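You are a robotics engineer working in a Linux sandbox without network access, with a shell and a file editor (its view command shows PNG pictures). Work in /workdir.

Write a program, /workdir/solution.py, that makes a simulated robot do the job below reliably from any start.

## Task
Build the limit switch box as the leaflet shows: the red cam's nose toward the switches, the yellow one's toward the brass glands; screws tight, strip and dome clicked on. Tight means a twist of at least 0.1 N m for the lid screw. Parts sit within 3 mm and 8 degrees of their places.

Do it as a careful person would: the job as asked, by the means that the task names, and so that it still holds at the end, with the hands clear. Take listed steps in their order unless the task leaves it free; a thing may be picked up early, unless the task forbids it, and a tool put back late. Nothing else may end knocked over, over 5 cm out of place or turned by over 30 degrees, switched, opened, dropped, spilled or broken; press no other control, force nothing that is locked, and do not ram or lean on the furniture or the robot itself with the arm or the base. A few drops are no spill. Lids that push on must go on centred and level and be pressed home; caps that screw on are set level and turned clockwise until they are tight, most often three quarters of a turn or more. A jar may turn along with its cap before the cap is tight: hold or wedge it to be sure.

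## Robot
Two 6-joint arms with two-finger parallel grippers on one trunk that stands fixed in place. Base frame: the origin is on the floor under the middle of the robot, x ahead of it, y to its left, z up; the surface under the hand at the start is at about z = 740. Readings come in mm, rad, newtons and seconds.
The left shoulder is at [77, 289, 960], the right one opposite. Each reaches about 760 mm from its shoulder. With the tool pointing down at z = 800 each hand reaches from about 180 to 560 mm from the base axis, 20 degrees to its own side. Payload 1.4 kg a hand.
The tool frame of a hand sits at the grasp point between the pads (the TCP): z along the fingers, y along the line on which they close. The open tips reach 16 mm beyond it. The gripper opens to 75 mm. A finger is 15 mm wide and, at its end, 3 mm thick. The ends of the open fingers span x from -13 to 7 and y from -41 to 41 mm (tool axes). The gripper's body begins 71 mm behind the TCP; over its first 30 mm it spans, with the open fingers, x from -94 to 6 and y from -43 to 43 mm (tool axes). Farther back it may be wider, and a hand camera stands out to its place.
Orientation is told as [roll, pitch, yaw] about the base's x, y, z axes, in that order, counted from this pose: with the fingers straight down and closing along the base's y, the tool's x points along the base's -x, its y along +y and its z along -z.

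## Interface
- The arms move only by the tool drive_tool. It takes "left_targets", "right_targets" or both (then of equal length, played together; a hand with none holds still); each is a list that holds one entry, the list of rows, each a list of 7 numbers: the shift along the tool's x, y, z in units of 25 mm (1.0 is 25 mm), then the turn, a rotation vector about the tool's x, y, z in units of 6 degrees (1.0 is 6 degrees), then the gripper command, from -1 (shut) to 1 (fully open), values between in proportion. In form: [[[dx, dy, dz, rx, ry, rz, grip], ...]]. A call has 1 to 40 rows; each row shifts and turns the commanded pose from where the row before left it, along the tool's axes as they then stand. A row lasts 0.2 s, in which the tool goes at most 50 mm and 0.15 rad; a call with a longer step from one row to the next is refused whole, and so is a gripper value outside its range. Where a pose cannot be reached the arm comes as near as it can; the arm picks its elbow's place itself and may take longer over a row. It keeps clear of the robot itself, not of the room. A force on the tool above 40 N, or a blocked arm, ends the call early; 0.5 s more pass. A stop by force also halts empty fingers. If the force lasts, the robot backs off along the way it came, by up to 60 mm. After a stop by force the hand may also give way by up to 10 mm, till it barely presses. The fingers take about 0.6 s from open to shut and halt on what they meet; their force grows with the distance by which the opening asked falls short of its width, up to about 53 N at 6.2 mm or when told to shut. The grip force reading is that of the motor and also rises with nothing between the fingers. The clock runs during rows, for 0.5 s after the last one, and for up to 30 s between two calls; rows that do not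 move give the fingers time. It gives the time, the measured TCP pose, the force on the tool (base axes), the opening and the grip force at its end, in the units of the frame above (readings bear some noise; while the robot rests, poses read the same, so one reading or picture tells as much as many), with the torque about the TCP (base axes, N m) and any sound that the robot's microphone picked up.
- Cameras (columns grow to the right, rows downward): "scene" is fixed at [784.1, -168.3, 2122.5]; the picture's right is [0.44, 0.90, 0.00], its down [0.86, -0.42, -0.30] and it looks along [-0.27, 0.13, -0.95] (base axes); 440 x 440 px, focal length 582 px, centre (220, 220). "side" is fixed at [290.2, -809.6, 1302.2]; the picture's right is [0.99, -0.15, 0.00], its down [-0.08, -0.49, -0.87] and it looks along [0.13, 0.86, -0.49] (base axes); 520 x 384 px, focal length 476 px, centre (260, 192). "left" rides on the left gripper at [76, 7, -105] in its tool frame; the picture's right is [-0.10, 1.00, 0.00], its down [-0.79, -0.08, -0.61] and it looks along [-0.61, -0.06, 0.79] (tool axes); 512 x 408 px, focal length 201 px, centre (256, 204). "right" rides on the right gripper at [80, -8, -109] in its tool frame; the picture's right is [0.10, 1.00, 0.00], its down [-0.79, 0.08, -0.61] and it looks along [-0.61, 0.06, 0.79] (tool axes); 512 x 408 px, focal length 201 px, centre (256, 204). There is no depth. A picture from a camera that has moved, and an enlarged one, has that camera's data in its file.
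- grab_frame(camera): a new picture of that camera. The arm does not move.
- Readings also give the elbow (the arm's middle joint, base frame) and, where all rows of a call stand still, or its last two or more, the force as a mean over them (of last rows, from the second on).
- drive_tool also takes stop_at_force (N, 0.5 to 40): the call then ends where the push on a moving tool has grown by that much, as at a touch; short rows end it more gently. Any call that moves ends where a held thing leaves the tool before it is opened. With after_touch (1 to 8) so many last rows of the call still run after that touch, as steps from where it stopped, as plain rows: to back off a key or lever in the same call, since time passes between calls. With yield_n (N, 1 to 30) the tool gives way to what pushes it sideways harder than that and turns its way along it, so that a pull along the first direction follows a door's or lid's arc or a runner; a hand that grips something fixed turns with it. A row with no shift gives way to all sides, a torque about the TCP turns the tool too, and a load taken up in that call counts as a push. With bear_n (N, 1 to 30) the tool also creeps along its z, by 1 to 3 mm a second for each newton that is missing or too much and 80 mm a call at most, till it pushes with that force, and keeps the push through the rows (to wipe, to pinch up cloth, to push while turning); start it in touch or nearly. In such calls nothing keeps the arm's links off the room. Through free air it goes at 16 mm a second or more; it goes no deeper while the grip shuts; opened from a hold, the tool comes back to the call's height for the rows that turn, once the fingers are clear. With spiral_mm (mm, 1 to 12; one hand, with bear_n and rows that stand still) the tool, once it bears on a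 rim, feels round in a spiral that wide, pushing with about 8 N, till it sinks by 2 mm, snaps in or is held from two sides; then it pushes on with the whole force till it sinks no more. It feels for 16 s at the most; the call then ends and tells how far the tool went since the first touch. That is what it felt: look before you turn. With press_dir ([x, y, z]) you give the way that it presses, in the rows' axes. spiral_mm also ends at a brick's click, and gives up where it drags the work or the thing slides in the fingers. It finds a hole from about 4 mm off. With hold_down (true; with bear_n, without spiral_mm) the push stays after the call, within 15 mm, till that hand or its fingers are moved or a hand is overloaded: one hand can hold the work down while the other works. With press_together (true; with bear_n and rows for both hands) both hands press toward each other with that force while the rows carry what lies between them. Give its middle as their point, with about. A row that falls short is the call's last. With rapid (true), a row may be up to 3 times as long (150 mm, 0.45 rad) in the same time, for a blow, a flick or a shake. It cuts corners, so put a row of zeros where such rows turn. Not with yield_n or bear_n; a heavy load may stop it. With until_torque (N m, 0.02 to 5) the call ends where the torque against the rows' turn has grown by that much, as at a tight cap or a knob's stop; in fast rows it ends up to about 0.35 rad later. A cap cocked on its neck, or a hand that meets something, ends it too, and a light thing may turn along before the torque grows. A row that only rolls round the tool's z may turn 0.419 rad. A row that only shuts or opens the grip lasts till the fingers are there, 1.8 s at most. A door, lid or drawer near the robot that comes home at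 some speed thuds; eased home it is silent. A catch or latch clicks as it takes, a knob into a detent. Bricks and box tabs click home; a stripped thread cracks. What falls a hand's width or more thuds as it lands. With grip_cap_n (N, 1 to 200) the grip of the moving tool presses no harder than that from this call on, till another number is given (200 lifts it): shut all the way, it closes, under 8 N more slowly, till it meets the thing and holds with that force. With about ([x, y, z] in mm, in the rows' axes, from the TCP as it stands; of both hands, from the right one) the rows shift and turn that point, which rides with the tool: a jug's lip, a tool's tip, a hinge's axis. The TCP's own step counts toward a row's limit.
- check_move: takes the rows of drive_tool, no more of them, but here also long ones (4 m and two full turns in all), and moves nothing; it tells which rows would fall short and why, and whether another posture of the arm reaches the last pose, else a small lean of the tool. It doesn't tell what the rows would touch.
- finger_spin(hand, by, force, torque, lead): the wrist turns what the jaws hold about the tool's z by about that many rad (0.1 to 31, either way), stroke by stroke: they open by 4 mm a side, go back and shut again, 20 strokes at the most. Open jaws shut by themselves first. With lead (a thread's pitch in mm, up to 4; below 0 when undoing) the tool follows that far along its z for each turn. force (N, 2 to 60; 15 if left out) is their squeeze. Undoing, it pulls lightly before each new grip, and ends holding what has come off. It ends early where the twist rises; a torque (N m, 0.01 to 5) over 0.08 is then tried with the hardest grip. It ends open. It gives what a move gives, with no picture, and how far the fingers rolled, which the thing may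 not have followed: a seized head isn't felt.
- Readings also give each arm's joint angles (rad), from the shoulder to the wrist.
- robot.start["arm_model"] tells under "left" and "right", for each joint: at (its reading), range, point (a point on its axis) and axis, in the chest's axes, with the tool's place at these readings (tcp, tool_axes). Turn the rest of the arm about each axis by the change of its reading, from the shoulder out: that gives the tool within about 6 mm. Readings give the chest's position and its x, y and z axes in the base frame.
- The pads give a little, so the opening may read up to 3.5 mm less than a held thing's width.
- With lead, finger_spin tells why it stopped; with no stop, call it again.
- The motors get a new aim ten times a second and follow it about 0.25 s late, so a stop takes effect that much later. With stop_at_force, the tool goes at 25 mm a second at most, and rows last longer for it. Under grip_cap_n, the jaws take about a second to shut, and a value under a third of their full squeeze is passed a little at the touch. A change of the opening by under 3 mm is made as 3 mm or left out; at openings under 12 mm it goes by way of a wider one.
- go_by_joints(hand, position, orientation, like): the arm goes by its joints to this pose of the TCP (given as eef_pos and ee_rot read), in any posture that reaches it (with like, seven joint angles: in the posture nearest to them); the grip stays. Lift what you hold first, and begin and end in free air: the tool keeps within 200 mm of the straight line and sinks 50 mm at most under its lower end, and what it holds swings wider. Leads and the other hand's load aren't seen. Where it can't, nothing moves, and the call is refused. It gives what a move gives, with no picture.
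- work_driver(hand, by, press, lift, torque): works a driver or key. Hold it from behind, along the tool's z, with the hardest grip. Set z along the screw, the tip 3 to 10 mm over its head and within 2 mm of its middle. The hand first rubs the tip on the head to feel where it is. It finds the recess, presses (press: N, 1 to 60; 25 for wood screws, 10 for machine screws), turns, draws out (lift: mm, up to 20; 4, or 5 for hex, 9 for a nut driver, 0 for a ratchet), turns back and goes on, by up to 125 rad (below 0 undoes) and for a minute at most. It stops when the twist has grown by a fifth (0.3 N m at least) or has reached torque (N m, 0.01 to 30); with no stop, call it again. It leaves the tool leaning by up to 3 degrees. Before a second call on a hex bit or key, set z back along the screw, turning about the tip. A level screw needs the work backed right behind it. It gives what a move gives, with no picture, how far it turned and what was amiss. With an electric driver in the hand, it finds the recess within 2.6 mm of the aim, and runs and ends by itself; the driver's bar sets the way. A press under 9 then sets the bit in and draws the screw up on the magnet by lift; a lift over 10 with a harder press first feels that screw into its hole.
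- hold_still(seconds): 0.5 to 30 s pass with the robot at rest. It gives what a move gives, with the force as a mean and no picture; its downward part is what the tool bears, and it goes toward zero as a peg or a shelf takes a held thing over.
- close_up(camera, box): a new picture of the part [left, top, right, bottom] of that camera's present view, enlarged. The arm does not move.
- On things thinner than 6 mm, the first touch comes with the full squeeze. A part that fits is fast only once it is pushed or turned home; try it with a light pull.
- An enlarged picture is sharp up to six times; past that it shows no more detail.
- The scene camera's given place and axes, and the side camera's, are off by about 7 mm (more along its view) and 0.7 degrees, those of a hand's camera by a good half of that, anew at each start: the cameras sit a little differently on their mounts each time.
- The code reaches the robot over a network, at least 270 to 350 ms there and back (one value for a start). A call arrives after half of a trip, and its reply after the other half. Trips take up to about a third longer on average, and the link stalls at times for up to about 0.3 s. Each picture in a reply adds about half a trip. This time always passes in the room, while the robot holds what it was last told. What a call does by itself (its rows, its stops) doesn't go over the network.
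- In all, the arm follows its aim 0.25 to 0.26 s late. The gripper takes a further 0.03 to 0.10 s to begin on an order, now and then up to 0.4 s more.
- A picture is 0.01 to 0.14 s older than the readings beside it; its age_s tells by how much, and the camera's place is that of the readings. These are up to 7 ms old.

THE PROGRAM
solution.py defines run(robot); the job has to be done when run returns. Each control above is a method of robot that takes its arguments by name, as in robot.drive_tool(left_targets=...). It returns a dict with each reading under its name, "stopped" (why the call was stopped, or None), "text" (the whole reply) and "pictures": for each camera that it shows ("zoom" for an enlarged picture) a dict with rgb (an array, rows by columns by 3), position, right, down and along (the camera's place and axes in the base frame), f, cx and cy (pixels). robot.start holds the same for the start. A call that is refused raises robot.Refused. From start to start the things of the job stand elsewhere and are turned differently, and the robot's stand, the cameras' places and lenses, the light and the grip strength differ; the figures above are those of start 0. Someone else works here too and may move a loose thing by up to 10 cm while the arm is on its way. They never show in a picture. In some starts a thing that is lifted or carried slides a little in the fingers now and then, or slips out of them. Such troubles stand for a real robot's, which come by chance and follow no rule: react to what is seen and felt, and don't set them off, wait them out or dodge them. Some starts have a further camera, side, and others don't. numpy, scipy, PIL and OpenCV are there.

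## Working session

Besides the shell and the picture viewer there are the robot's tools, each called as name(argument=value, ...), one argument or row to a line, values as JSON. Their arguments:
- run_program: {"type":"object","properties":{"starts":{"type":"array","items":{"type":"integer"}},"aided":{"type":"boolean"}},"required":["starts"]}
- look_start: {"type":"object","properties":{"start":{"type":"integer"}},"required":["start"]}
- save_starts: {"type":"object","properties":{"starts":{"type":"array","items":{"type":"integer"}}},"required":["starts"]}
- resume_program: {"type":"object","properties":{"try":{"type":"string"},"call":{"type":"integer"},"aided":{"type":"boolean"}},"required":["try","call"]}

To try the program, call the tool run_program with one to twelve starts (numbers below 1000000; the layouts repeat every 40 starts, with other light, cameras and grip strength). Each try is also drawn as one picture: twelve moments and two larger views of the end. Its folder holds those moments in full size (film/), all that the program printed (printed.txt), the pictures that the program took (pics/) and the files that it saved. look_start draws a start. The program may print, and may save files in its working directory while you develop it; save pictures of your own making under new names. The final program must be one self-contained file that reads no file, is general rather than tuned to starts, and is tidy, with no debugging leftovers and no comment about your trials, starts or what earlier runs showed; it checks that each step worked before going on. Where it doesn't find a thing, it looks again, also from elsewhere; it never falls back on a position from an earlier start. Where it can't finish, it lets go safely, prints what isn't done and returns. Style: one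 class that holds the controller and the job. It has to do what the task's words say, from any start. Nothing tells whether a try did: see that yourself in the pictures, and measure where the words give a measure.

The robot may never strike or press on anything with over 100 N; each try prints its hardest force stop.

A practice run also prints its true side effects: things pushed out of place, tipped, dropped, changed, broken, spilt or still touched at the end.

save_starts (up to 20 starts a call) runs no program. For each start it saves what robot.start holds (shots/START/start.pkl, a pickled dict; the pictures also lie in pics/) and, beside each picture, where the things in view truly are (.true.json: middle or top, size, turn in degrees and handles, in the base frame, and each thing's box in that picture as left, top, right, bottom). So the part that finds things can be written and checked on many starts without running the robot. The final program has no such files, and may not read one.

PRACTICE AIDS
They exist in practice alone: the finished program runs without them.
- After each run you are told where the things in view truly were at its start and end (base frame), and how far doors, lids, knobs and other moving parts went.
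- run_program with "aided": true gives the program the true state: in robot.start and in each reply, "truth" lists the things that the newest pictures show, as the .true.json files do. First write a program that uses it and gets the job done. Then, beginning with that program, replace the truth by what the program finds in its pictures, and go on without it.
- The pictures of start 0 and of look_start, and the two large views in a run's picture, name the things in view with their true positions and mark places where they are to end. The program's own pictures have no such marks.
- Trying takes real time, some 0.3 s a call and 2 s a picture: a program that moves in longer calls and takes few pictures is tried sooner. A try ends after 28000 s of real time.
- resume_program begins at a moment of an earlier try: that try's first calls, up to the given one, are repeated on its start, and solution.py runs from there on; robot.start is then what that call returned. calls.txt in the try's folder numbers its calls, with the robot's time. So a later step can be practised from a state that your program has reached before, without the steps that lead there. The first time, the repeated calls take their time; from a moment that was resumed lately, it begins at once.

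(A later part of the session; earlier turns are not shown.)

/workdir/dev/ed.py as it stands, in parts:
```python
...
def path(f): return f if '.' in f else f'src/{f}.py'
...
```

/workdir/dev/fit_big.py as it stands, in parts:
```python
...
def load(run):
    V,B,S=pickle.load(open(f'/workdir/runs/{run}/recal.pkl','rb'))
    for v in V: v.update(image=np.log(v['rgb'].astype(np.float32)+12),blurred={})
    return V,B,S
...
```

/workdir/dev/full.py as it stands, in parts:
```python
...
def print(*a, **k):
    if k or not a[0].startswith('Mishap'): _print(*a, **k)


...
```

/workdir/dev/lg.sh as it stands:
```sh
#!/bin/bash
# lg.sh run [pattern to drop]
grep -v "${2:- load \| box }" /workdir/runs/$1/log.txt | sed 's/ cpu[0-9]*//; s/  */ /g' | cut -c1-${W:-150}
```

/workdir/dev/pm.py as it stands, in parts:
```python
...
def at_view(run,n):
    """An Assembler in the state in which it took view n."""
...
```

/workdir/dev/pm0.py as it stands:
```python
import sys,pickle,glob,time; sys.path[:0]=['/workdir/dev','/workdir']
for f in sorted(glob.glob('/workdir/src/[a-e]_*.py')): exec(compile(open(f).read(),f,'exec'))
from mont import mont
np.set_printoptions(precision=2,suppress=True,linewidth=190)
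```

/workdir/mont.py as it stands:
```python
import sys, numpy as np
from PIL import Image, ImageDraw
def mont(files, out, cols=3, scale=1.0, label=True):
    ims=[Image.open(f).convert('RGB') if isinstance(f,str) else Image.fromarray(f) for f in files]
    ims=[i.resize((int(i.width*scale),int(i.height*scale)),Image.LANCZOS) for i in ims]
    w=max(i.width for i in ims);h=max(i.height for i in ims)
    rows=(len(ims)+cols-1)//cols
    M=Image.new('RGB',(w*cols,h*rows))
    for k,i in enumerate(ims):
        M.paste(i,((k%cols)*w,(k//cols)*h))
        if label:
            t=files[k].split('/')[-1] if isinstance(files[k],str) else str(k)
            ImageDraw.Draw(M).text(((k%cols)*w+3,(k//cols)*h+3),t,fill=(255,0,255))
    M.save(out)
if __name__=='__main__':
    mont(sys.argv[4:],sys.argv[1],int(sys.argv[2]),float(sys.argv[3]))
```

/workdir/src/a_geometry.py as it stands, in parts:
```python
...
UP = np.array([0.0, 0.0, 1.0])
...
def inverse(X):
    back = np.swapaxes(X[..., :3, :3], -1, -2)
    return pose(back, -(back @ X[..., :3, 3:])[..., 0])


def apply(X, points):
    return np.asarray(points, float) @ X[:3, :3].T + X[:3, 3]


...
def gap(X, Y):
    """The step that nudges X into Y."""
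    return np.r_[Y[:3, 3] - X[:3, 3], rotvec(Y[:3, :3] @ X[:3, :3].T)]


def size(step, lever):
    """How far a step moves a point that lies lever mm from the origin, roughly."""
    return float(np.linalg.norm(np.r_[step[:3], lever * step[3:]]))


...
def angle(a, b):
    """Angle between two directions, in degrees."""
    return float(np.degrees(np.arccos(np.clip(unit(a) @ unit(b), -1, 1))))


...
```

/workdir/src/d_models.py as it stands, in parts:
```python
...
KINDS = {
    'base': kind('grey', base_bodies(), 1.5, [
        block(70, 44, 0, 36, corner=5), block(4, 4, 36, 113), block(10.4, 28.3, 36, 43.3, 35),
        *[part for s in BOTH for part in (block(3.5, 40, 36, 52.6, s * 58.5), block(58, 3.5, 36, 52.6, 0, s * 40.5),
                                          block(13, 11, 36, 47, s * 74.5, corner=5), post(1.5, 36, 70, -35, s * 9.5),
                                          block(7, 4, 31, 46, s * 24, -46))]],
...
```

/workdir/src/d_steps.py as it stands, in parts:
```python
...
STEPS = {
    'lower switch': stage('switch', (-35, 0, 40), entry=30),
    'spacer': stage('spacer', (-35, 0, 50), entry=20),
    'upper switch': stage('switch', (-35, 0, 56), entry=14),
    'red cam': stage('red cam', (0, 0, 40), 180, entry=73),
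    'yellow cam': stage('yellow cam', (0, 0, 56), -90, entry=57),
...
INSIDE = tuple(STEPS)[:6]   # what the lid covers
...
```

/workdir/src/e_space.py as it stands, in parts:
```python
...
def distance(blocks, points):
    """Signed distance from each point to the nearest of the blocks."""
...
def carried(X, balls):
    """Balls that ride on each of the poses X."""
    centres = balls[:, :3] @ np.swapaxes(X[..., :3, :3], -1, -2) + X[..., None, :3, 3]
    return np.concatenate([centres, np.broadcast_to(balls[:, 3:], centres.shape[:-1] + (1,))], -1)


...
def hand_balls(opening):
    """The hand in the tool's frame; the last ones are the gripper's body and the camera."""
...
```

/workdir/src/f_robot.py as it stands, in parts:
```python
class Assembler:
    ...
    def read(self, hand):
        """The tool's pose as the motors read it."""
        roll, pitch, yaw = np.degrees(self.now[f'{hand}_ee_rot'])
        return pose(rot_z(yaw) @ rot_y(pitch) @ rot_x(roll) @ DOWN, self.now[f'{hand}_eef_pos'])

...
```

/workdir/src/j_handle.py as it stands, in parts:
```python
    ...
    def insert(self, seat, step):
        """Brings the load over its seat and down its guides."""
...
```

View /workdir/runs/042_start89/film.png

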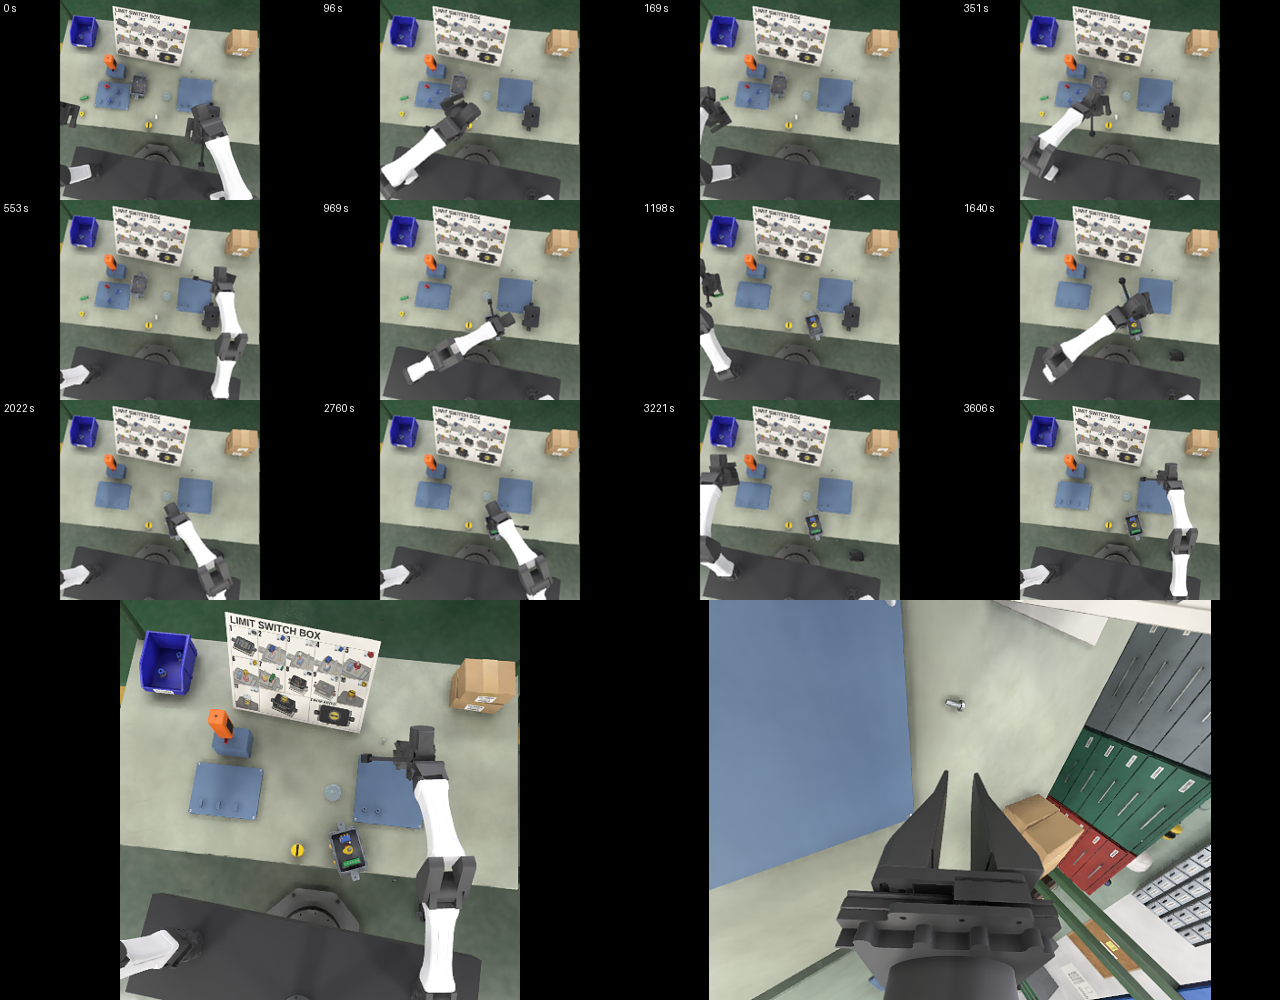

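```bash
cd /workdir/dev; W=140 ./lg.sh 042_start89 | awk -F'[][ ]+' '{n=$2+0} n>=585 && n<=668' | cut -c1-130; grep "SITE\|PLAN" ../runs/042_start89/log.txt | sed 's/ cpu[0-9]*//; s/  */ /g' | cut -c1-130 | head -40
```

```text
[587 1340s] OFFSET [ 0.78 1.74 26.78 -2.68 -0.2 0.21] [0.4, 0.1, -3.3]
[589 1346s] SLID [ 0.06 0.06 -0.05 -0.15 0.11 -0.02]
[590 1346s] OFFSET [-2.39 1.15 25.93 -2.57 0.22 -0.08] [0.0, -0.2, -3.2]
[593 1351s] OFFSET [-1.03 0.85 26.3 -2.52 1.01 0.18] [-0.7, -1.0, -2.5]
[596 1362s] SLID [ 0.22 -0.11 0.01 0. 0.2 0.02]
[597 1362s] OFFSET [-0.19 -3.28 15. -0.36 -0.28 -0.13] [0.9, 0.5, -2.9]
[600 1369s] OFFSET [-4.05 2.08 12.38 0.18 1.11 0.12] [-3.3, 2.8, 3.2]
[602 1372s] SLID [ 0.19 0.05 0.03 -0.07 0.29 0.04]
[603 1372s] OFFSET [-5.39 2.77 12.38 -0.13 1.15 0.01] [-0.7, 1.2, 2.8]
[606 1381s] SLID [ 0.03 -0.03 0.04 0.11 0.04 -0.02]
[607 1381s] OFFSET [-5.23 3.62 11.83 0.26 2.03 -0.15] [-2.3, 0.7, 2.4]
[610 1389s] SLID [ 0.37 0.06 -0.07 -0.09 0.43 0.02]
[611 1389s] OFFSET [-5.5 2.98 12.16 -0.35 1.41 0.11] [-3.2, -0.2, 2.0]
[614 1397s] SLID [ 1.08 -0.03 -0.06 0.04 1.25 0.02]
[615 1397s] OFFSET [-5.34 4.14 11.13 1.45 2.68 -0.1 ] [-3.3, -1.5, 3.4]
[617 1401s] SLID [ 0.05 0.03 -0.05 0.03 0.1 -0.01]
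[618 1401s] OFFSET [-5.25 4.32 11.03 1.66 2.21 0.15] [-2.2, 2.4, 3.3]
[619 1405s] MISHAP the lid did not go down
[630 1428s] SLID [ 0.11 -0.09 0.17 0.09 0.2 -0.12]
[633 1439s] lower 5 5.53 [-1.6, -0.4, -2.7]
[634 1441s] lower 2 2.65 [0.1, 0.1, -3.4]
[635 1443s] lower -1 0.16 [-3.2, 1.0, -2.5]
[636 1445s] lower -4 -1.66 [-0.9, -0.8, -1.5]
[637 1447s] lower -7 -1.98 [-0.2, -0.5, -0.9]
[645 1461s] inspect lid 0.86 [ 331.84 -339.05 768.17] -164.92 0.92
[645 1461s] PLAN lid right 0.29 False 55 0.0
 [647] drive_tool {'grip_cap_n': 200} None 
[648 1468s] watch lid 1.03 0.59 [ 2.01 -0.37 -0.65]
[651 1477s] watch lid 1.04 0.14 [ 0.42 -0.85 -0.03]
[653 1482s] watch lid 1.07 0.18 [ 0.26 0.29 -0.22]
[655 1489s] grip lid 53.1 55 52.1 [0.17 0.23 0.45]
[657 1493s] sag [ 2.7 -0.68 -2.71 0.43 -0.14 -0.14] [0.6, 0.9, -3.6]
[658 1493s] SLID [-0.03 0.18 -0.16 -0.14 0.07 -0.12]
[668 1512s] SLID [-0.04 -0.02 -0.04 0.01 -0.03 -0.04]
[285 663s] SITE 34.33 1.57 [572.47 190.42] -177.71 [370. -60.] -155.0
[310 728s] SITE 1.59 inf [370.74 -61.86] -154.92 [370.74 -61.86] -154.92
[310 728s] PLAN lower switch left 1.15 False 28 0.0
[353 815s] PLAN spacer right 2.63 False 28 15.0
[390 898s] PLAN upper switch left 1.37 False 28 0.0
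[425 976s] PLAN red cam left 1.71 False 23 30.0
[471 1072s] PLAN yellow cam left 1.31 False 29 0.0
[512 1162s] PLAN strip left 0.53 False 48 0.0
[556 1261s] SITE 1.31 inf [367.85 -61.99] -155.34 [367.85 -61.99] -155.34
[556 1261s] PLAN lid right 0.28 False 55 0.0
[645 1461s] PLAN lid right 0.29 False 55 0.0
[810 1805s] PLAN first screw right 8.47 True 11.0 42.6
[842 1897s] PLAN first screw right 1.56 False 11.0 75.0
[958 2143s] PLAN first screw right 1.48 False 11.0 75.0
[1073 2393s] PLAN first screw right 1.51 False 11.0 75.0
[1189 2632s] PLAN first screw right 1.61 False 11.0 75.0
[1306 2883s] PLAN first screw right 1.92 False 11.0 75.0
```

```bash
cd /workdir/dev; export OMP_NUM_THREADS=1 OPENBLAS_NUM_THREADS=1; W=140 ./lg.sh 042_start89 xxx | awk -F'[][ ]+' '{n=$2+0} (n>=566 && n<=603) || (n>=657 && n<=690)' | cut -c1-130; cat t_v.py; python3 t_v.py 042_start89 593 600 618 645 662 668
```

```text
[567 1298s] grip lid 53.3 55 51.6 [-1.11 -0.74 -0.48]
[569 1302s] sag [ 1.48 0.78 -3.77 0.21 -0.09 -0.13] [-2.1, -0.1, -3.4]
[570 1302s] load lid 1.03 1.03 [ 0.22 -0.03 0.77 0.08 0.05 -0. ]
[572 1312s] load lid 0.98 0.99 [ 0.27 0.03 0.67 0.02 -0.07 -0.04]
[572 1312s] SLID [ 0.27 0.03 0.69 0.01 -0.06 -0.04]
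[573 1312s] box 0.62 [-4.14 3.86 -0.04 0.15 0.96 0.41] [1.3 0.52 2.59]
[573 1312s] OFFSET [-2.22 5.38 93.29 0.56 0.96 -0.55] [2.5, 2.0, -1.3]
[575 1318s] load lid 0.98 0.98 [-0.03 0.03 -0.01 0.04 -0.02 0.01]
[575 1318s] SLID [-0.04 0.03 -0.01 0.05 -0.03 0.01]
[576 1318s] box 0.26 [-0.88 1.07 0.03 -0.08 -0.12 -0.03] [0.27 0.25 0.83]
[577 1318s] box 0.61 [-0.98 -2.42 9.58 -3.28 -2.24 -0.09] [0.43 0.24 1.09]
[577 1318s] OFFSET [-4.05 7.24 65.08 -3.87 -0.5 0.29] [-0.6, -0.8, -3.4]
[579 1325s] load lid 0.99 0.99 [ 0.23 0.06 -0.02 -0.13 0.28 -0.05]
[580 1325s] box 0.51 [ 1.96 -1.21 -1.16 -2.81 -1.65 -0.01] [0.24 0.15 0.73]
[580 1325s] OFFSET [ 0.49 1.98 26.21 -3.23 -0.23 0.03] [-0.6, -0.4, -2.7]
[583 1334s] load lid 0.98 0.98 [ 0.16 0.01 -0.04 -0.11 0.2 -0.02]
[584 1334s] box 0.52 [-0.63 -3.31 1.84 -2.94 -1.66 0.03] [0.25 0.14 0.86]
[584 1334s] OFFSET [-2.08 0.52 22.92 -3.45 -0.22 -0.05] [0.3, 0.0, -3.6]
[586 1340s] load lid 0.99 0.99 [ 0.15 0. -0.01 -0.09 0.22 -0.01]
[587 1340s] box 0.5 [ 1.76 -1.4 -1.64 -2.35 -1.45 0.07] [0.26 0.21 0.71]
[587 1340s] OFFSET [ 0.78 1.74 26.78 -2.68 -0.2 0.21] [0.4, 0.1, -3.3]
[589 1346s] load lid 0.99 0.99 [ 0.06 0.05 -0.05 -0.14 0.11 -0.02]
[589 1346s] SLID [ 0.06 0.06 -0.05 -0.15 0.11 -0.02]
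[590 1346s] box 0.5 [-1.6 -2.09 0.49 -2.28 -0.73 0.02] [0.26 0.19 0.84]
[590 1346s] OFFSET [-2.39 1.15 25.93 -2.57 0.22 -0.08] [0.0, -0.2, -3.2]
[592 1351s] load lid 0.98 0.98 [ 0.04 -0.08 0.07 0.04 0.06 0. ]
[593 1351s] box 0.48 [-0.31 -2.44 -0.24 -2.57 -0.39 -0.34] [0.26 0.23 0.97]
[593 1351s] OFFSET [-1.03 0.85 26.3 -2.52 1.01 0.18] [-0.7, -1.0, -2.5]
[596 1362s] load lid 0.97 0.97 [ 0.22 -0.11 0.01 0.01 0.21 0.02]
[596 1362s] SLID [ 0.22 -0.11 0.01 0. 0.2 0.02]
[597 1362s] box 0.36 [-1.8 -2.2 -0.01 -0.36 0.22 0.21] [0.18 0.24 0.47]
[597 1362s] OFFSET [-0.19 -3.28 15. -0.36 -0.28 -0.13] [0.9, 0.5, -2.9]
[599 1369s] load lid 0.98 0.97 [ 0.03 0.01 0.07 -0. 0.08 0. ]
[600 1369s] box 0.64 [-0.8 2.18 -0.22 0.27 -0.48 -0.01] [0.25 0.27 0.64]
[600 1369s] OFFSET [-4.05 2.08 12.38 0.18 1.11 0.12] [-3.3, 2.8, 3.2]
[602 1372s] load lid 0.98 0.98 [ 0.19 0.05 0.03 -0.06 0.29 0.04]
[602 1372s] SLID [ 0.19 0.05 0.03 -0.07 0.29 0.04]
[603 1372s] box 0.66 [-0.22 -0.18 0.03 -0.43 -0.65 -0.13] [0.28 0.28 0.96]
[603 1372s] OFFSET [-5.39 2.77 12.38 -0.13 1.15 0.01] [-0.7, 1.2, 2.8]
[657 1493s] sag [ 2.7 -0.68 -2.71 0.43 -0.14 -0.14] [0.6, 0.9, -3.6]
[658 1493s] load lid 1.05 1.05 [-0.03 0.17 -0.15 -0.14 0.07 -0.12]
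[658 1493s] SLID [-0.03 0.18 -0.16 -0.14 0.07 -0.12]
[660 1498s] load lid 0.97 0.97 [ 0. -0. -0.13 0.03 -0.07 -0.03]
[661 1498s] box 0.02 [ 4.92 0.56 1.38 -0.26 -0.34 1.4 ] [0.57 0.72 1.39]
[662 1498s] box 0.05 [12.46 -3.99 4.63 -0.11 0.49 -0.09] [0.55 0.5 1.84]
[662 1498s] MISHAP the box is not where it was
[668 1512s] load lid 0.98 0.98 [-0.05 -0.01 -0.02 0.02 -0.03 -0.04]
[668 1512s] SLID [-0.04 -0.02 -0.04 0.01 -0.03 -0.04]
[671 1523s] lower 5 5.6 [-2.1, 0.9, -1.7]
[672 1525s] lower 2 2.72 [-0.6, 0.2, -3.0]
[673 1527s] lower -1 -0.59 [-0.4, -0.2, -2.4]
[674 1528s] lower -4 -1.25 [-2.5, 0.7, 2.2]
[675 1530s] lower -7 -1.78 [-1.9, 0.8, 4.4]
 [679] drive_tool {} None heard: thud, thud
[683 1550s] inspect lid 0.1 [ 319.2 -226.47 778.76] -105.15 1.86
[685 1554s] candidates lid [(0.12, array([ 234., -289.]))]
from pm import *
import os
import sys
ims=[]; args=sys.argv[1:]; count=sum('start' not in a for a in args); s=float(os.environ.get('S',0.9 if count>4 else 1.1))
for n in args:
    if 'start' in n: run=n; continue
    v=loadview(run,abs(int(n)))
    if int(n)>0:
        names=[k for k,t in v['things'].items() if np.linalg.norm(t['X'][:3,3]-v['point'])<v['radius']+30 and 'plate' not in k and not ('seat' in v['things'].get('lid',{}) and k in list(STEPS)[:6])]
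        ims.append(draw([model_of(v['things'][k]['kind']) for k in names],[v['things'][k]['X'] for k in names],v,s))
    else: ims.append(cv2.resize(v['rgb'],None,fx=s,fy=s,interpolation=cv2.INTER_CUBIC))
mont(ims,'/tmp/v.png',3 if len(ims)>4 or len(ims)==3 else 2,1)
```

View /tmp/v.png

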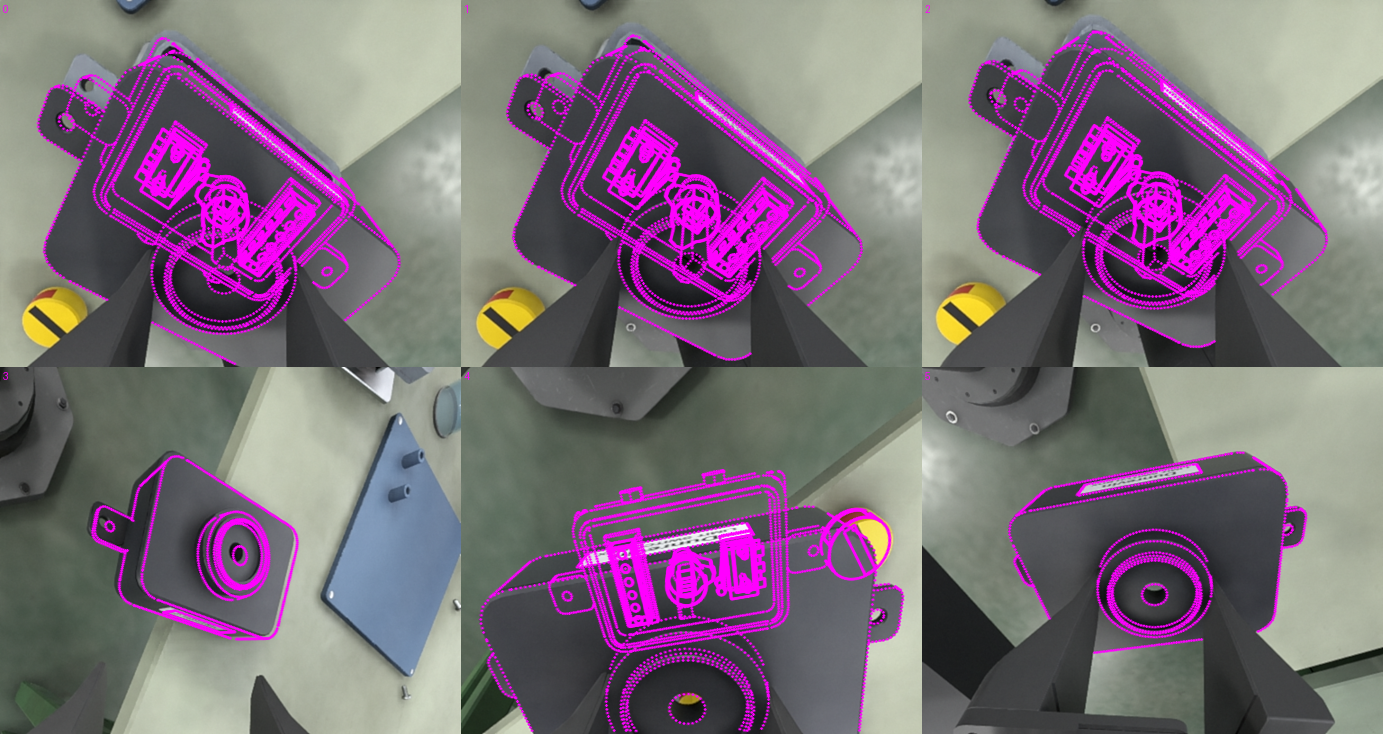

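```bash
cd /workdir/dev; export OMP_NUM_THREADS=1 OPENBLAS_NUM_THREADS=1; sed -n '/^def loadview/,$p' pm.py; sed -n '/^def grip(/,/^def cam_grips/p' ../src/d_models.py; cat > /tmp/a.py <<'EOF'
import sys; sys.path.insert(0,'/workdir/dev')
from pm import *
import re
for d in sorted(glob.glob('/workdir/runs/038_*')+glob.glob('/workdir/runs/042_*')):
    L=open(d+'/log.txt').read().split('\n'); out=[]; on=False
    for l in L:
        if 'grip lid' in l: on=True
        if 'CONFIRM lid' in l or 'MISHAP' in l: on=False
        if on and ' box ' in l: out.append((int(l[1:].split()[0]),float(l.split(' box ')[1].split()[0])))
    if not out: continue
    vs=[pickle.load(open(f'{d}/views/{n:04d}.pkl','rb')) for n,_ in out]
    G=vs[0]['load']['G']; eye=apply(inverse(G),vs[0]['state']['mount'][vs[0]['hand']][:3,3])
    print(d[-2:],eye.round(),len(out),[s for _,s in out][:6],'z',np.round([v['things']['base']['X'][2,3]-740 for v in vs])[:10],'tilt',np.round([angle(v['things']['base']['X'][:3,2],UP) for v in vs],1)[:10])
EOF
python3 /tmp/a.py
```

```text
def loadview(run,n):
    k=pickle.load(open(f'/workdir/runs/{run}/views/{n:04d}.pkl','rb')); rgb=cv2.imdecode(k.pop('jpg'),1)
    return dict(k,rgb=rgb,image=np.log(rgb.astype(np.float32)+12),blurred={})
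def allviews(run,tag=None):
    out=[]
    for f in sorted(glob.glob(f'/workdir/runs/{run}/views/*.pkl')):
        if tag is None or pickle.load(open(f,'rb'))['tag']==tag: out.append(loadview(run,int(f[-8:-4])))
    return out
def state(run,label): return pickle.load(open(f'/workdir/runs/{run}/state_{label}.pkl','rb'))[0]
def at_view(run,n):
    """An Assembler in the state in which it took view n."""
    from fake import Assembler, Fake, Rot
    v=loadview(run,n); f=Fake(int(run.split('start')[1])%40); a=Assembler(f); a.__dict__.update(v['state'])
    for h in HANDS:
        X=v['read'] if h==v['hand'] else forward(a.arms[h],a.aim[h])[0]
        f.now[h+'_eef_pos']=X[:3,3]; f.now[h+'_ee_rot']=Rot.from_matrix(X[:3,:3]@DOWN).as_euler('xyz'); f.now[h+'_grip_width']=a.load['width'] if a.held(h) else a.opening[h]
    f.now.update(text='',stopped=None); a.now=f.now
    return a,v
np.set_printoptions(precision=2,suppress=True,linewidth=180)
def nearest(a,h,q,opening=20,n=3):
    own=hand_balls(opening); b=a.arm_balls(h,q,own)[0]; out=[]
    for name,X,bl in [('trunk',np.eye(4),TRUNK)]+[(k,t['X'],KINDS[t['kind']]['blocks']) for k,t in a.things.items()]:
        d=distance(bl,apply(inverse(X),b[:,:3]))-b[:,3]; out.append((round(float(d.min()),1),name,int(d.argmin()-len(own)+len(GRIPPER))))
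    return sorted(out)[:n]
def grip(centre, width, headings=(90,), rise=0, cost=0.0):
    """Ways to pinch a part: the point between the pads, the line on which they close, its width there, and a cost."""
    return [(np.array(centre, float), rot_z(turn) @ rot_y(-rise) @ [1, 0, 0], width, cost) for turn in headings]


def cam_grips():
69 [125. -27. 119.] 6 [0.66, 0.65, 0.58, 0.58, 0.61, 0.73] z [1. 2. 2. 2. 2. 1.] tilt [0.8 0.6 0.9 0.4 0.5 0.7]
70 [-102.  -64.  115.] 8 [0.67, 0.66, 0.66, 0.62, 0.61, 0.65] z [-1. -1. -1. -0.  0. -0. -0. -1.] tilt [0.2 0.9 0.9 0.6 0.5 0.6 0.3 0.2]
71 [ -54. -110.  115.] 9 [0.61, 0.59, 0.69, 0.68, 0.68, 0.63] z [-2.  3.  3.  3.  3.  3.  3.  3.  3.] tilt [0.4 0.8 0.8 0.4 0.4 0.4 0.2 0.3 0.4]
72 [ 60. -86. 140.] 6 [0.57, 0.57, 0.57, 0.54, 0.66, 0.62] z [-0.  0. -0.  0.  0.  0.] tilt [0.6 0.5 0.5 0.3 0.2 0.3]
74 [  12. -123.  120.] 8 [0.66, 0.66, 0.7, 0.65, 0.63, 0.59] z [-0.  1.  1.  1.  2.  2.  3.  2.] tilt [0.7 0.8 0.7 0.5 1.7 1.9 2.  2.1]
75 [-129.   -6.  116.] 7 [0.77, 0.75, 0.58, 0.58, 0.57, 0.56] z [1. 1. 1. 1. 2. 1. 1.] tilt [0.4 0.5 0.8 0.2 0.  0.2 0.1]
76 [-103.  -68.  115.] 6 [0.62, 0.62, 0.55, 0.59, 0.6, 0.71] z [2. 1. 1. 1. 1. 1.] tilt [0.5 0.4 0.4 0.1 0.2 0.3]
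77 [107.  36. 144.] 6 [0.65, 0.65, 0.61, 0.63, 0.73, 0.77] z [-1.  0.  1.  2.  2.  1.] tilt [0.5 0.2 0.1 0.8 0.9 1.2]
78 [  8. -87. 171.] 6 [0.6, 0.6, 0.54, 0.58, 0.72, 0.57] z [1. 1. 1. 2. 2. 1.] tilt [0.6 0.7 0.6 0.4 0.3 0.4]
79 [-48.  66. 163.] 7 [0.67, 0.74, 0.75, 0.77, 0.79, 0.74] z [ 1.  0.  0. -0.  0. -0. -0.] tilt [0.5 0.7 0.7 0.7 0.6 0.6 0.5]
86 [-134.   -6.  110.] 5 [0.73, 0.74, 0.65, 0.63, 0.81] z [0. 2. 1. 2. 2.] tilt [0.9 0.3 0.2 0.2 0. ]
81 [129.   7. 115.] 6 [0.68, 0.69, 0.66, 0.62, 0.7, 0.81] z [-2.  0.  0.  0. -0.  0.] tilt [0.9 0.5 0.4 0.4 0.6 0.2]
82 [129.   7. 115.] 5 [0.73, 0.73, 0.65, 0.65, 0.76] z [-0. -1. -0. -0. -0.] tilt [0.9 0.5 0.2 0.4 0.5]
83 [ 48. -63. 172.] 7 [0.66, 0.61, 0.69, 0.73, 0.76, 0.77] z [-0. -0.  0.  0. -0. -1. -1.] tilt [0.4 0.6 0.6 0.4 0.6 0.7 0.7]
84 [-97. -34. 145.] 9 [0.55, 0.57, 0.52, 0.56, 0.58, 0.6] z [-1.  0.  1.  1.  0.  1.  2.  1.  1.] tilt [0.3 0.8 0.6 0.4 0.6 0.8 0.8 1.1 1. ]
85 [ 74. -15. 173.] 8 [0.58, 0.53, 0.62, 0.58, 0.75, 0.62] z [ 0.  0.  0. -0.  0.  1.  1.  2.] tilt [0.6 0.7 1.5 1.9 1.8 1.6 1.5 0.6]
87 [ 86.  53. 144.] 7 [0.69, 0.65, 0.67, 0.67, 0.76, 0.75] z [1. 1. 1. 2. 1. 1. 1.] tilt [0.3 0.6 0.7 0.9 0.9 0.7 0.6]
88 [ 58. -87. 139.] 8 [0.49, 0.56, 0.55, 0.56, 0.54, 0.66] z [-0.  0.  0.  0.  0.  0.  0.  0.] tilt [0.3 0.1 0.4 0.1 0.  0.1 0.1 0.1]
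89 [ 44. -61. 169.] 14 [0.62, 0.26, 0.61, 0.51, 0.52, 0.5] z [ 1.  1.  1. 11. 10. 12. 10. 10. 10. 10.] tilt [ 0.6  1.3  1.3  3.9  7.1 10.4 13.2 15.6 18.1 18.4]
91 [-82. -91. 115.] 8 [0.63, 0.64, 0.61, 0.61, 0.58, 0.66] z [0. 0. 0. 1. 1. 1. 1. 1.] tilt [0.6 0.6 0.4 0.6 0.6 0.7 0.8 1. ]
```

```bash
cd /workdir/dev; f(){ echo "== $1"; W=150 ./lg.sh 042_start$1 " load \| box \|SLID" | awk -F'[][ ]+' -v a=$2 -v b=$3 '{n=$2+0} n>=a && n<=b' | sed 's/drive_tool {} None//' | cut -c1-${4:-110}; }; f 83 982 1010;  f 88 1000 1016; f 91 440 456; f 85 510 516 250; grep -h HOLD ../runs/042*/log.txt | sed 's/ cpu[0-9]*//; s/  */ /g'
```

```text
== 83
[983 2211s] press 9 [-0.7, 0.4, 5.3]
[984 2213s] press 14 [-1.6, -0.1, 12.1]
[985 2215s] press 18 [-1.0, -0.6, 16.1]
[986 2217s] press 22 [-1.6, -0.4, 21.4]
[987 2219s] press 27 [-3.1, -1.3, 23.5]
[988 2221s] press 33 [-2.5, -0.5, 30.3]
[992 2227s] OFFSET [-0.74 -0.13 4.26 0.96 -0.42 1.31] [-1.2, 0.4, 1.6]
[995 2230s] OFFSET [-3.56 -2.33 14.62 0.83 0.97 1.3 ] [-0.2, 0.5, 0.2]
[997 2237s] press 9 [0.0, 0.2, 6.8]
[998 2240s] press 14 [1.4, 0.5, 14.5]
[999 2242s] press 18 [-1.0, 0.4, 15.5]
[1000 2244s] press 22 [0.4, 0.7, 21.1]
[1001 2246s] press 27 [-1.5, -0.5, 23.9]
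[1002 2249s] press 33 [0.0, 0.6, 30.5]
[1006 2254s] OFFSET [-2.02 0.23 3.9 0.38 -0.5 0.62] [-0.6, -0.9, 1.4]
[1009 2258s] OFFSET [-4.13 -2.45 14.58 0.2 0.58 0.68] [-0.7, 0.4, 0.8]
[1010 2263s] MISHAP the dome did not click home
== 88
[1001 2137s] OFFSET [-2.13 2.36 16.54 -1.76 3.21 -0.55] [-0.5, 0.3, -0.2]
[1003 2144s] press 9 [-0.4, -0.7, 4.8]
[1004 2146s] press 14 [-0.9, 0.6, 12.3]
[1005 2148s] press 18 [-0.1, 1.2, 15.6]
[1006 2150s] press 22 [-0.8, -0.6, 19.7]
[1007 2152s] press 27 [-1.3, 0.2, 23.7]
[1008 2154s] press 33 [0.1, 1.2, 29.7]
[1012 2160s] OFFSET [-2.72 1.68 4.75 -1.01 0.97 0.43] [-1.6, 0.5, 0.1]
[1015 2163s] OFFSET [-4.2 2.64 15.18 -1.88 2.03 0.59] [-1.6, -0.3, -0.3]
[1016 2168s] MISHAP the dome did not click home
== 91
[441 930s] OFFSET [12.21 -9.17 10.95 -0.03 -1.92 1.53] [0.5, 0.4, -0.9]
[443 939s] press 9 [-1.1, 1.0, 11.2]
[444 941s] press 14 [-1.3, 2.3, 15.2]
[445 943s] press 18 [-1.6, 1.0, 20.0]
[446 945s] press 22 [-1.2, 2.7, 22.7]
[447 947s] press 27 [-1.1, 2.5, 25.4]
[448 949s] press 33 [-2.4, 2.2, 34.8]
[452 955s] OFFSET [ 3.88 -7.38 3.91 0.26 0.05 0.47] [0.0, 0.4, 0.8]
[455 958s] OFFSET [10.62 -9.08 9.34 0.6 -1.47 0.95] [-0.1, 0.5, -1.6]
[456 964s] MISHAP the strip did not click home
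== 85
[511 1153s] miss [-2.39 -1.1 1.18 -0.19 0.34 0.07] [ 0.32 1.22 0.58 1.43 0.18 -0.94] [-0. -0.01 0.02 -0. -0. 0. ] [0.1, 0.4, 0.2]
[513 1153s] OFFSET [ 1.91 1.53 12.16 -0.51 -1.16 -0.06] [0.1, 0.4, 0.2]
[516 1166s] miss [-8.08 -3.63 1.69 -1.06 2.26 0.03] [ 0.31 1.27 0.49 1.48 0.2 -0.93] [-0. 0.01 -0.02 0.05 -0.01 -0. ] [-0.4, -0.9, 0.0]
[516 1166s] MISHAP the right hand did not get where it should
[669 1492s] HOLD [ 6.54 -5.19 -5.71 -0.18 -0.93 -1.17] [1.0, 0.7, 20.2]
[686 1546s] HOLD [ 3.93 -2.7 -3.71 -1.53 -0.82 -0.99] [-2.0, -0.2, 19.8]
[728 1642s] HOLD [ 2.69 7.21 -3.37 1.52 0.06 1.04] [-0.2, -0.4, 19.4]
[628 1369s] HOLD [ 3.65 1.68 -5.69 -0.21 -0.85 -0.33] [-0.2, -0.9, 19.7]
[666 1462s] HOLD [ 2.01 -2.98 -2.72 -1.15 -0.56 -0.17] [-0.5, 0.8, 18.4]
[745 1714s] HOLD [ 1. -2.03 -3.99 -0.99 -0.31 0.55] [0.5, 1.0, 19.3]
[787 1816s] HOLD [ 1.53 -2.4 -2.73 -0.57 -0.22 -0.12] [0.5, -0.3, 19.7]
[745 1689s] HOLD [ 0.15 1. -2.69 -0.12 -0.36 0.12] [-2.1, -1.2, 20.7]
[787 1778s] HOLD [ 6.94 0.38 -3.21 -0.52 -2.28 -0.99] [-0.6, 0.3, 17.0]
[685 1567s] HOLD [-2.02 -1.42 -2.31 -1.33 0.45 0.18] [0.8, 2.2, 15.5]
[736 1686s] HOLD [ 1.18 -1.9 -4.02 -0.73 -0.15 0.13] [2.5, 1.8, 19.1]
[699 1522s] HOLD [ 4.79 -0.07 -4.19 -0.72 -0.33 -0.45] [-0.9, 0.6, 18.5]
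[739 1622s] HOLD [ 2.17 -1.73 -4.57 -1.34 -0.16 -0.37] [-1.0, -0.2, 20.4]
[777 1703s] HOLD [ 4.89 -3.8 -3.58 -0.04 0.41 -0.27] [-0.4, -0.1, 19.4]
[822 1800s] HOLD [ 1.27 -3.44 -1.67 -1.18 -1.09 0.85] [1.4, 1.5, 18.3]
[730 1570s] HOLD [ 6.56 0.85 -6.41 0.32 -1.05 -0.81] [-0.8, -0.6, 18.5]
[779 1678s] HOLD [ 9.79 -0.32 -4.61 0.01 -2.1 -1.2 ] [-1.2, 0.0, 17.9]
[796 1727s] HOLD [ 6.16 -1.73 -5.9 -0.2 -1.08 -1.03] [-0.6, -0.8, 17.5]
```

```bash
cd /workdir/dev; cat > /tmp/a.py <<'EOF'
import glob,re
for part in ('strip','dome'):
  print(part)
  for d in sorted(glob.glob('/workdir/runs/038_*')+glob.glob('/workdir/runs/042_*')):
    L=open(d+'/log.txt').read().split('\n'); cur=None; out=[]; last=None; pend=False
    for l in L:
        if '] grip ' in l: cur=l.split('] grip ')[1].split()[0]
        if cur!=part: continue
        if 'OFFSET' in l:
            last=' '.join(f'{float(x):.1f}' for x in l.split('OFFSET [')[1].split(']')[0].split()[:3])
            if pend: out[-1]+=f' -> {last}'; pend=False
        if ' press 9 ' in l: out.append(last); pend=True
        if 'heard: snap' in l and out: out[-1]+=' SNAP'
        if 'heard: pop' in l and out: out[-1]+=' POP'
    if out: print(' ',d[-2:],' | '.join(out))
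EOF
python3 /tmp/a.py
```

```text
strip
  69 -0.0 -0.4 2.1 -> 0.3 -0.3 2.0 | -0.0 0.5 1.1 SNAP -> 0.3 0.0 0.1
  70 0.1 0.2 1.0 SNAP -> 0.2 -0.0 -0.1
  71 0.1 -0.4 1.2 SNAP -> -0.1 -0.0 0.1
  72 0.4 0.1 1.2 SNAP -> 0.1 -0.0 0.0
  74 -0.1 0.3 1.3 SNAP -> 0.2 0.0 0.1
  75 0.4 0.2 1.7 -> -0.2 0.3 1.7 | -0.2 -0.4 0.8 SNAP POP -> 0.0 -0.1 1.1 | -0.2 0.3 0.9 SNAP -> 0.1 0.1 -0.2
  76 -0.2 0.2 1.1 SNAP -> 0.0 0.1 0.0
  77 -0.4 -0.4 1.2 SNAP -> 0.0 -0.1 -0.1
  78 0.2 0.3 1.4 SNAP -> 0.3 0.1 0.3
  79 -0.1 -0.4 1.0 SNAP -> 0.2 -0.1 -0.1
  86 0.1 0.1 1.2 SNAP POP -> -0.4 0.0 0.0 | -0.1 0.3 1.1 SNAP -> 0.1 -0.0 0.2
  81 0.1 0.4 1.5 SNAP -> 0.1 -0.1 -0.1
  82 -0.1 -0.3 1.1 SNAP -> -0.1 0.1 -0.0
  83 -0.5 0.4 1.7 SNAP -> -0.4 0.1 0.6
  84 0.0 -0.9 1.9 SNAP -> 0.0 -0.2 0.2
  85 -0.7 -0.0 1.3 SNAP -> 0.1 0.1 0.3
  87 -0.5 0.2 1.2 SNAP -> -0.3 0.0 0.2
  88 -0.5 -0.4 1.2 SNAP -> 0.0 -0.1 -0.1
  89 0.2 -0.4 1.1 SNAP -> 0.1 0.1 -0.1
  91 0.5 -0.3 1.9 -> 0.0 -0.3 1.9 | 0.4 -0.2 3.1 -> 4.1 -5.2 3.8 | 12.2 -9.2 10.9 -> 3.9 -7.4 3.9 | -0.5 -0.2 1.6 SNAP -> -0.2 0.1 0.6
dome
  69 -1.1 -0.7 2.7 SNAP -> 4.1 0.9 0.7
  70 1.3 -0.5 2.5 SNAP -> 0.9 -0.7 1.1
  71 0.1 -0.8 2.0 SNAP -> -0.1 -0.3 0.9
  74 -0.3 0.1 1.6 SNAP -> -0.6 0.1 -0.1
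  75 -0.9 -1.5 2.8 SNAP -> -1.3 -1.3 1.3
  76 1.1 -0.8 2.6 SNAP -> 0.9 -0.9 1.2
  77 -0.2 1.8 5.1 SNAP -> -0.6 -0.6 1.1
  78 -0.2 0.5 2.6 SNAP -> -0.1 0.6 1.3
  79 -0.0 -0.3 1.7 SNAP -> 0.2 -0.6 0.1
  81 -1.4 0.6 2.1 SNAP -> -1.0 0.8 0.8
  82 -1.2 -0.2 5.0 SNAP -> 1.1 -2.8 1.1
  83 -2.3 1.0 5.0 -> -0.1 -0.3 3.5 | -3.1 -2.6 14.3 -> -0.7 -0.1 4.3 | -3.6 -2.3 14.6 -> -2.0 0.2 3.9 | -0.6 0.5 2.5 SNAP -> -0.2 -0.1 0.3
  84 -1.6 -0.2 1.6 SNAP -> -1.2 0.1 0.4
  85 -1.0 1.7 2.7 SNAP -> -1.6 1.5 1.4
  87 0.2 -0.3 1.4 SNAP -> -0.2 -0.4 0.3
  88 2.1 -0.0 5.0 -> 2.5 1.4 4.3 | -1.9 3.0 15.0 -> 0.6 0.9 4.5 | -2.1 2.4 16.5 -> -2.7 1.7 4.8 | -0.6 -1.1 2.7 SNAP -> -0.4 -0.9 0.8
  91 0.7 0.3 1.3 SNAP -> 0.2 0.8 0.1
```

```bash
cd /workdir/dev; export OMP_NUM_THREADS=1 OPENBLAS_NUM_THREADS=1; cat > /tmp/a.py <<'EOF'
import sys; sys.path.insert(0,'/workdir/dev')
from pm import *
for d in sorted(glob.glob('/workdir/runs/038_*')+glob.glob('/workdir/runs/042_*')):
    L=open(d+'/log.txt').read().split('\n'); cur=None
    for i,l in enumerate(L):
        if '] grip ' in l: cur=l.split('] grip ')[1].split()[0]
        if cur!='strip': continue
        if 'OFFSET' in l: n=int(l[1:].split()[0])
        if ' press 9 ' in l:
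            a,v=at_view(d.split('/')[-1],n); h=v['hand']; G=a.load['G']
            seats=STEPS['strip']['seat']@KINDS['strip']['twins']; rel=inverse(a.things['base']['X'])@a.things['strip']['X']
            seat=min(seats,key=lambda s:size(gap(s,rel),50)); T=seat@inverse(G)
            b=carried(T,hand_balls(round(a.load['width']))); out=[]
            for name,X,bl in [(f'base{k}',np.eye(4),KINDS['base']['blocks'][k:k+1]) for k in range(len(KINDS['base']['blocks']))]+[(k,STEPS[k]['seat'],KINDS[STEPS[k]['kind']]['blocks']) for k in INSIDE[:5]]:
                dd=distance(bl,apply(inverse(X),b[:,:3]))-b[:,3]; out.append((round(float(dd.min()),1),name,b[dd.argmin(),:3].round()))
            nxt=' '.join(L[i:i+9]); F=[int(x.split(' press ')[1].split()[0]) for x in L[i:i+8] if ' press ' in x]
            print(d[-2:],n,'SNAP' if 'snap' in nxt else '----','POP' if 'pop' in nxt else '   ',max(F),round(a.load['width']),'tip',apply(inverse(G),16*UP).round(1),'tilt',round(angle(T[:3,2],-UP)),*[f'{x} {y} {z}' for x,y,z in sorted(out,key=lambda o:o[0])[:2]])
EOF
python3 /tmp/a.py
```

```text
69 486 ----     33 47 tip [ 2.3 -0.   4.9] tilt 15 -0.1 base2 [38. 25. 44.] 7.2 base0 [38. 25. 44.]
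69 551 SNAP     15 47 tip [-3.6 -0.   7.4] tilt 15 2.4 base2 [ 37. -25.  47.] 9.7 base0 [ 37. -25.  47.]
70 410 SNAP     15 47 tip [-4.2 -0.   6.7] tilt 14 1.8 base2 [ 34. -25.  46.] 6.3 base8 [ 47. -25.  54.]
71 488 SNAP     21 47 tip [-2.  0.  7.] tilt 15 2.0 base2 [32. 25. 47.] 8.2 base8 [48. 26. 60.]
72 491 SNAP     15 47 tip [0.2 0.  6. ] tilt 1 2.4 base2 [40. 25. 47.] 8.6 yellow cam [  6. -28.  70.]
74 462 SNAP     21 47 tip [0.4 0.  6.6] tilt 1 2.9 base2 [29. 25. 47.] 5.5 base8 [49. 26. 56.]
75 475 ----     33 47 tip [ 0.9 -0.1  6.4] tilt 30 -0.0 base2 [31. 25. 44.] 5.4 base1 [ -6.   1. 135.]
75 547 SNAP POP 27 13 tip [ 0.  -4.2  6.5] tilt 15 1.3 base2 [27. -3. 46.] 5.0 base1 [ 15. -16. 104.]
75 613 SNAP     21 47 tip [-0.2  0.1  6.7] tilt 15 1.6 base2 [30. 25. 46.] 8.9 base0 [30. 25. 46.]
76 433 SNAP     15 47 tip [-4.1  0.1  8.3] tilt 30 1.9 base2 [34. 25. 46.] 7.1 base1 [ -3.   0. 137.]
77 492 SNAP     21 47 tip [ 0.6 -0.   7.5] tilt 2 3.7 base2 [30. 25. 48.] 5.5 base8 [50. 26. 58.]
78 410 SNAP     15 47 tip [-0.6 -0.   7.3] tilt 1 3.7 base2 [40. 25. 48.] 8.6 yellow cam [  6. -28.  72.]
79 468 SNAP     15 47 tip [-0.8 -0.   6.9] tilt 1 3.3 base2 [31. 25. 48.] 4.9 base8 [50. 26. 57.]
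86 538 SNAP POP 27 47 tip [-4.6  0.1  7.7] tilt 31 1.2 base2 [35. 25. 46.] 5.9 base1 [ -3.   1. 136.]
86 603 SNAP     21 47 tip [-1.6 -0.1  7.9] tilt 1 4.2 base2 [ 31. -25.  49.] 4.9 base8 [ 51. -26.  58.]
81 437 SNAP     14 47 tip [-0.5  0.1  8.3] tilt 0 4.7 base2 [41. 25. 49.] 8.4 yellow cam [  6. -28.  72.]
82 420 SNAP     18 47 tip [3.1 0.1 7.8] tilt 1 4.1 base2 [37. 25. 49.] 7.8 yellow cam [  3. -28.  72.]
83 466 SNAP     14 47 tip [-0.7  0.  10.1] tilt 4 5.6 base8 [51. 26. 59.] 6.1 base2 [43. 25. 51.]
84 454 SNAP     18 13 tip [0.1 0.2 7.5] tilt 14 2.3 base2 [43.  7. 47.] 7.8 base1 [ 15.  19. 105.]
85 415 SNAP     14 47 tip [-1.7  0.1  7.5] tilt 1 3.8 base2 [31. 25. 48.] 4.6 base8 [ 51. -26.  58.]
87 422 SNAP     14 47 tip [-1.1  0.   9.3] tilt 15 4.4 base2 [ 31. -25.  49.] 10.1 base8 [ 44. -25.  56.]
88 485 SNAP     14 47 tip [0.4 0.  8.2] tilt 1 4.5 base2 [30. 25. 49.] 6.1 base8 [49. 26. 58.]
89 542 SNAP     14 47 tip [-0.   0.   7.7] tilt 0 4.1 base2 [ 42. -25.  49.] 5.7 base8 [ 49. -26.  57.]
91 414 ----     33 47 tip [-0.6  0.   6.3] tilt 30 0.0 base2 [29. 25. 45.] 5.6 base1 [ -7.   0. 135.]
91 427 ----     33 47 tip [-0.7  0.   6.4] tilt 30 0.1 base2 [ 29. -25.  45.] 5.4 base1 [ -8.   0. 135.]
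91 441 ----     33 47 tip [-0.5  0.1  2.3] tilt 29 -4.1 base2 [ 29. -25.  40.] 1.5 base1 [ -7.  -0. 131.]
91 512 SNAP     18 47 tip [-0.3 -0.   8.7] tilt 1 5.0 base2 [42. 25. 49.] 6.2 base8 [49. 26. 58.]
```

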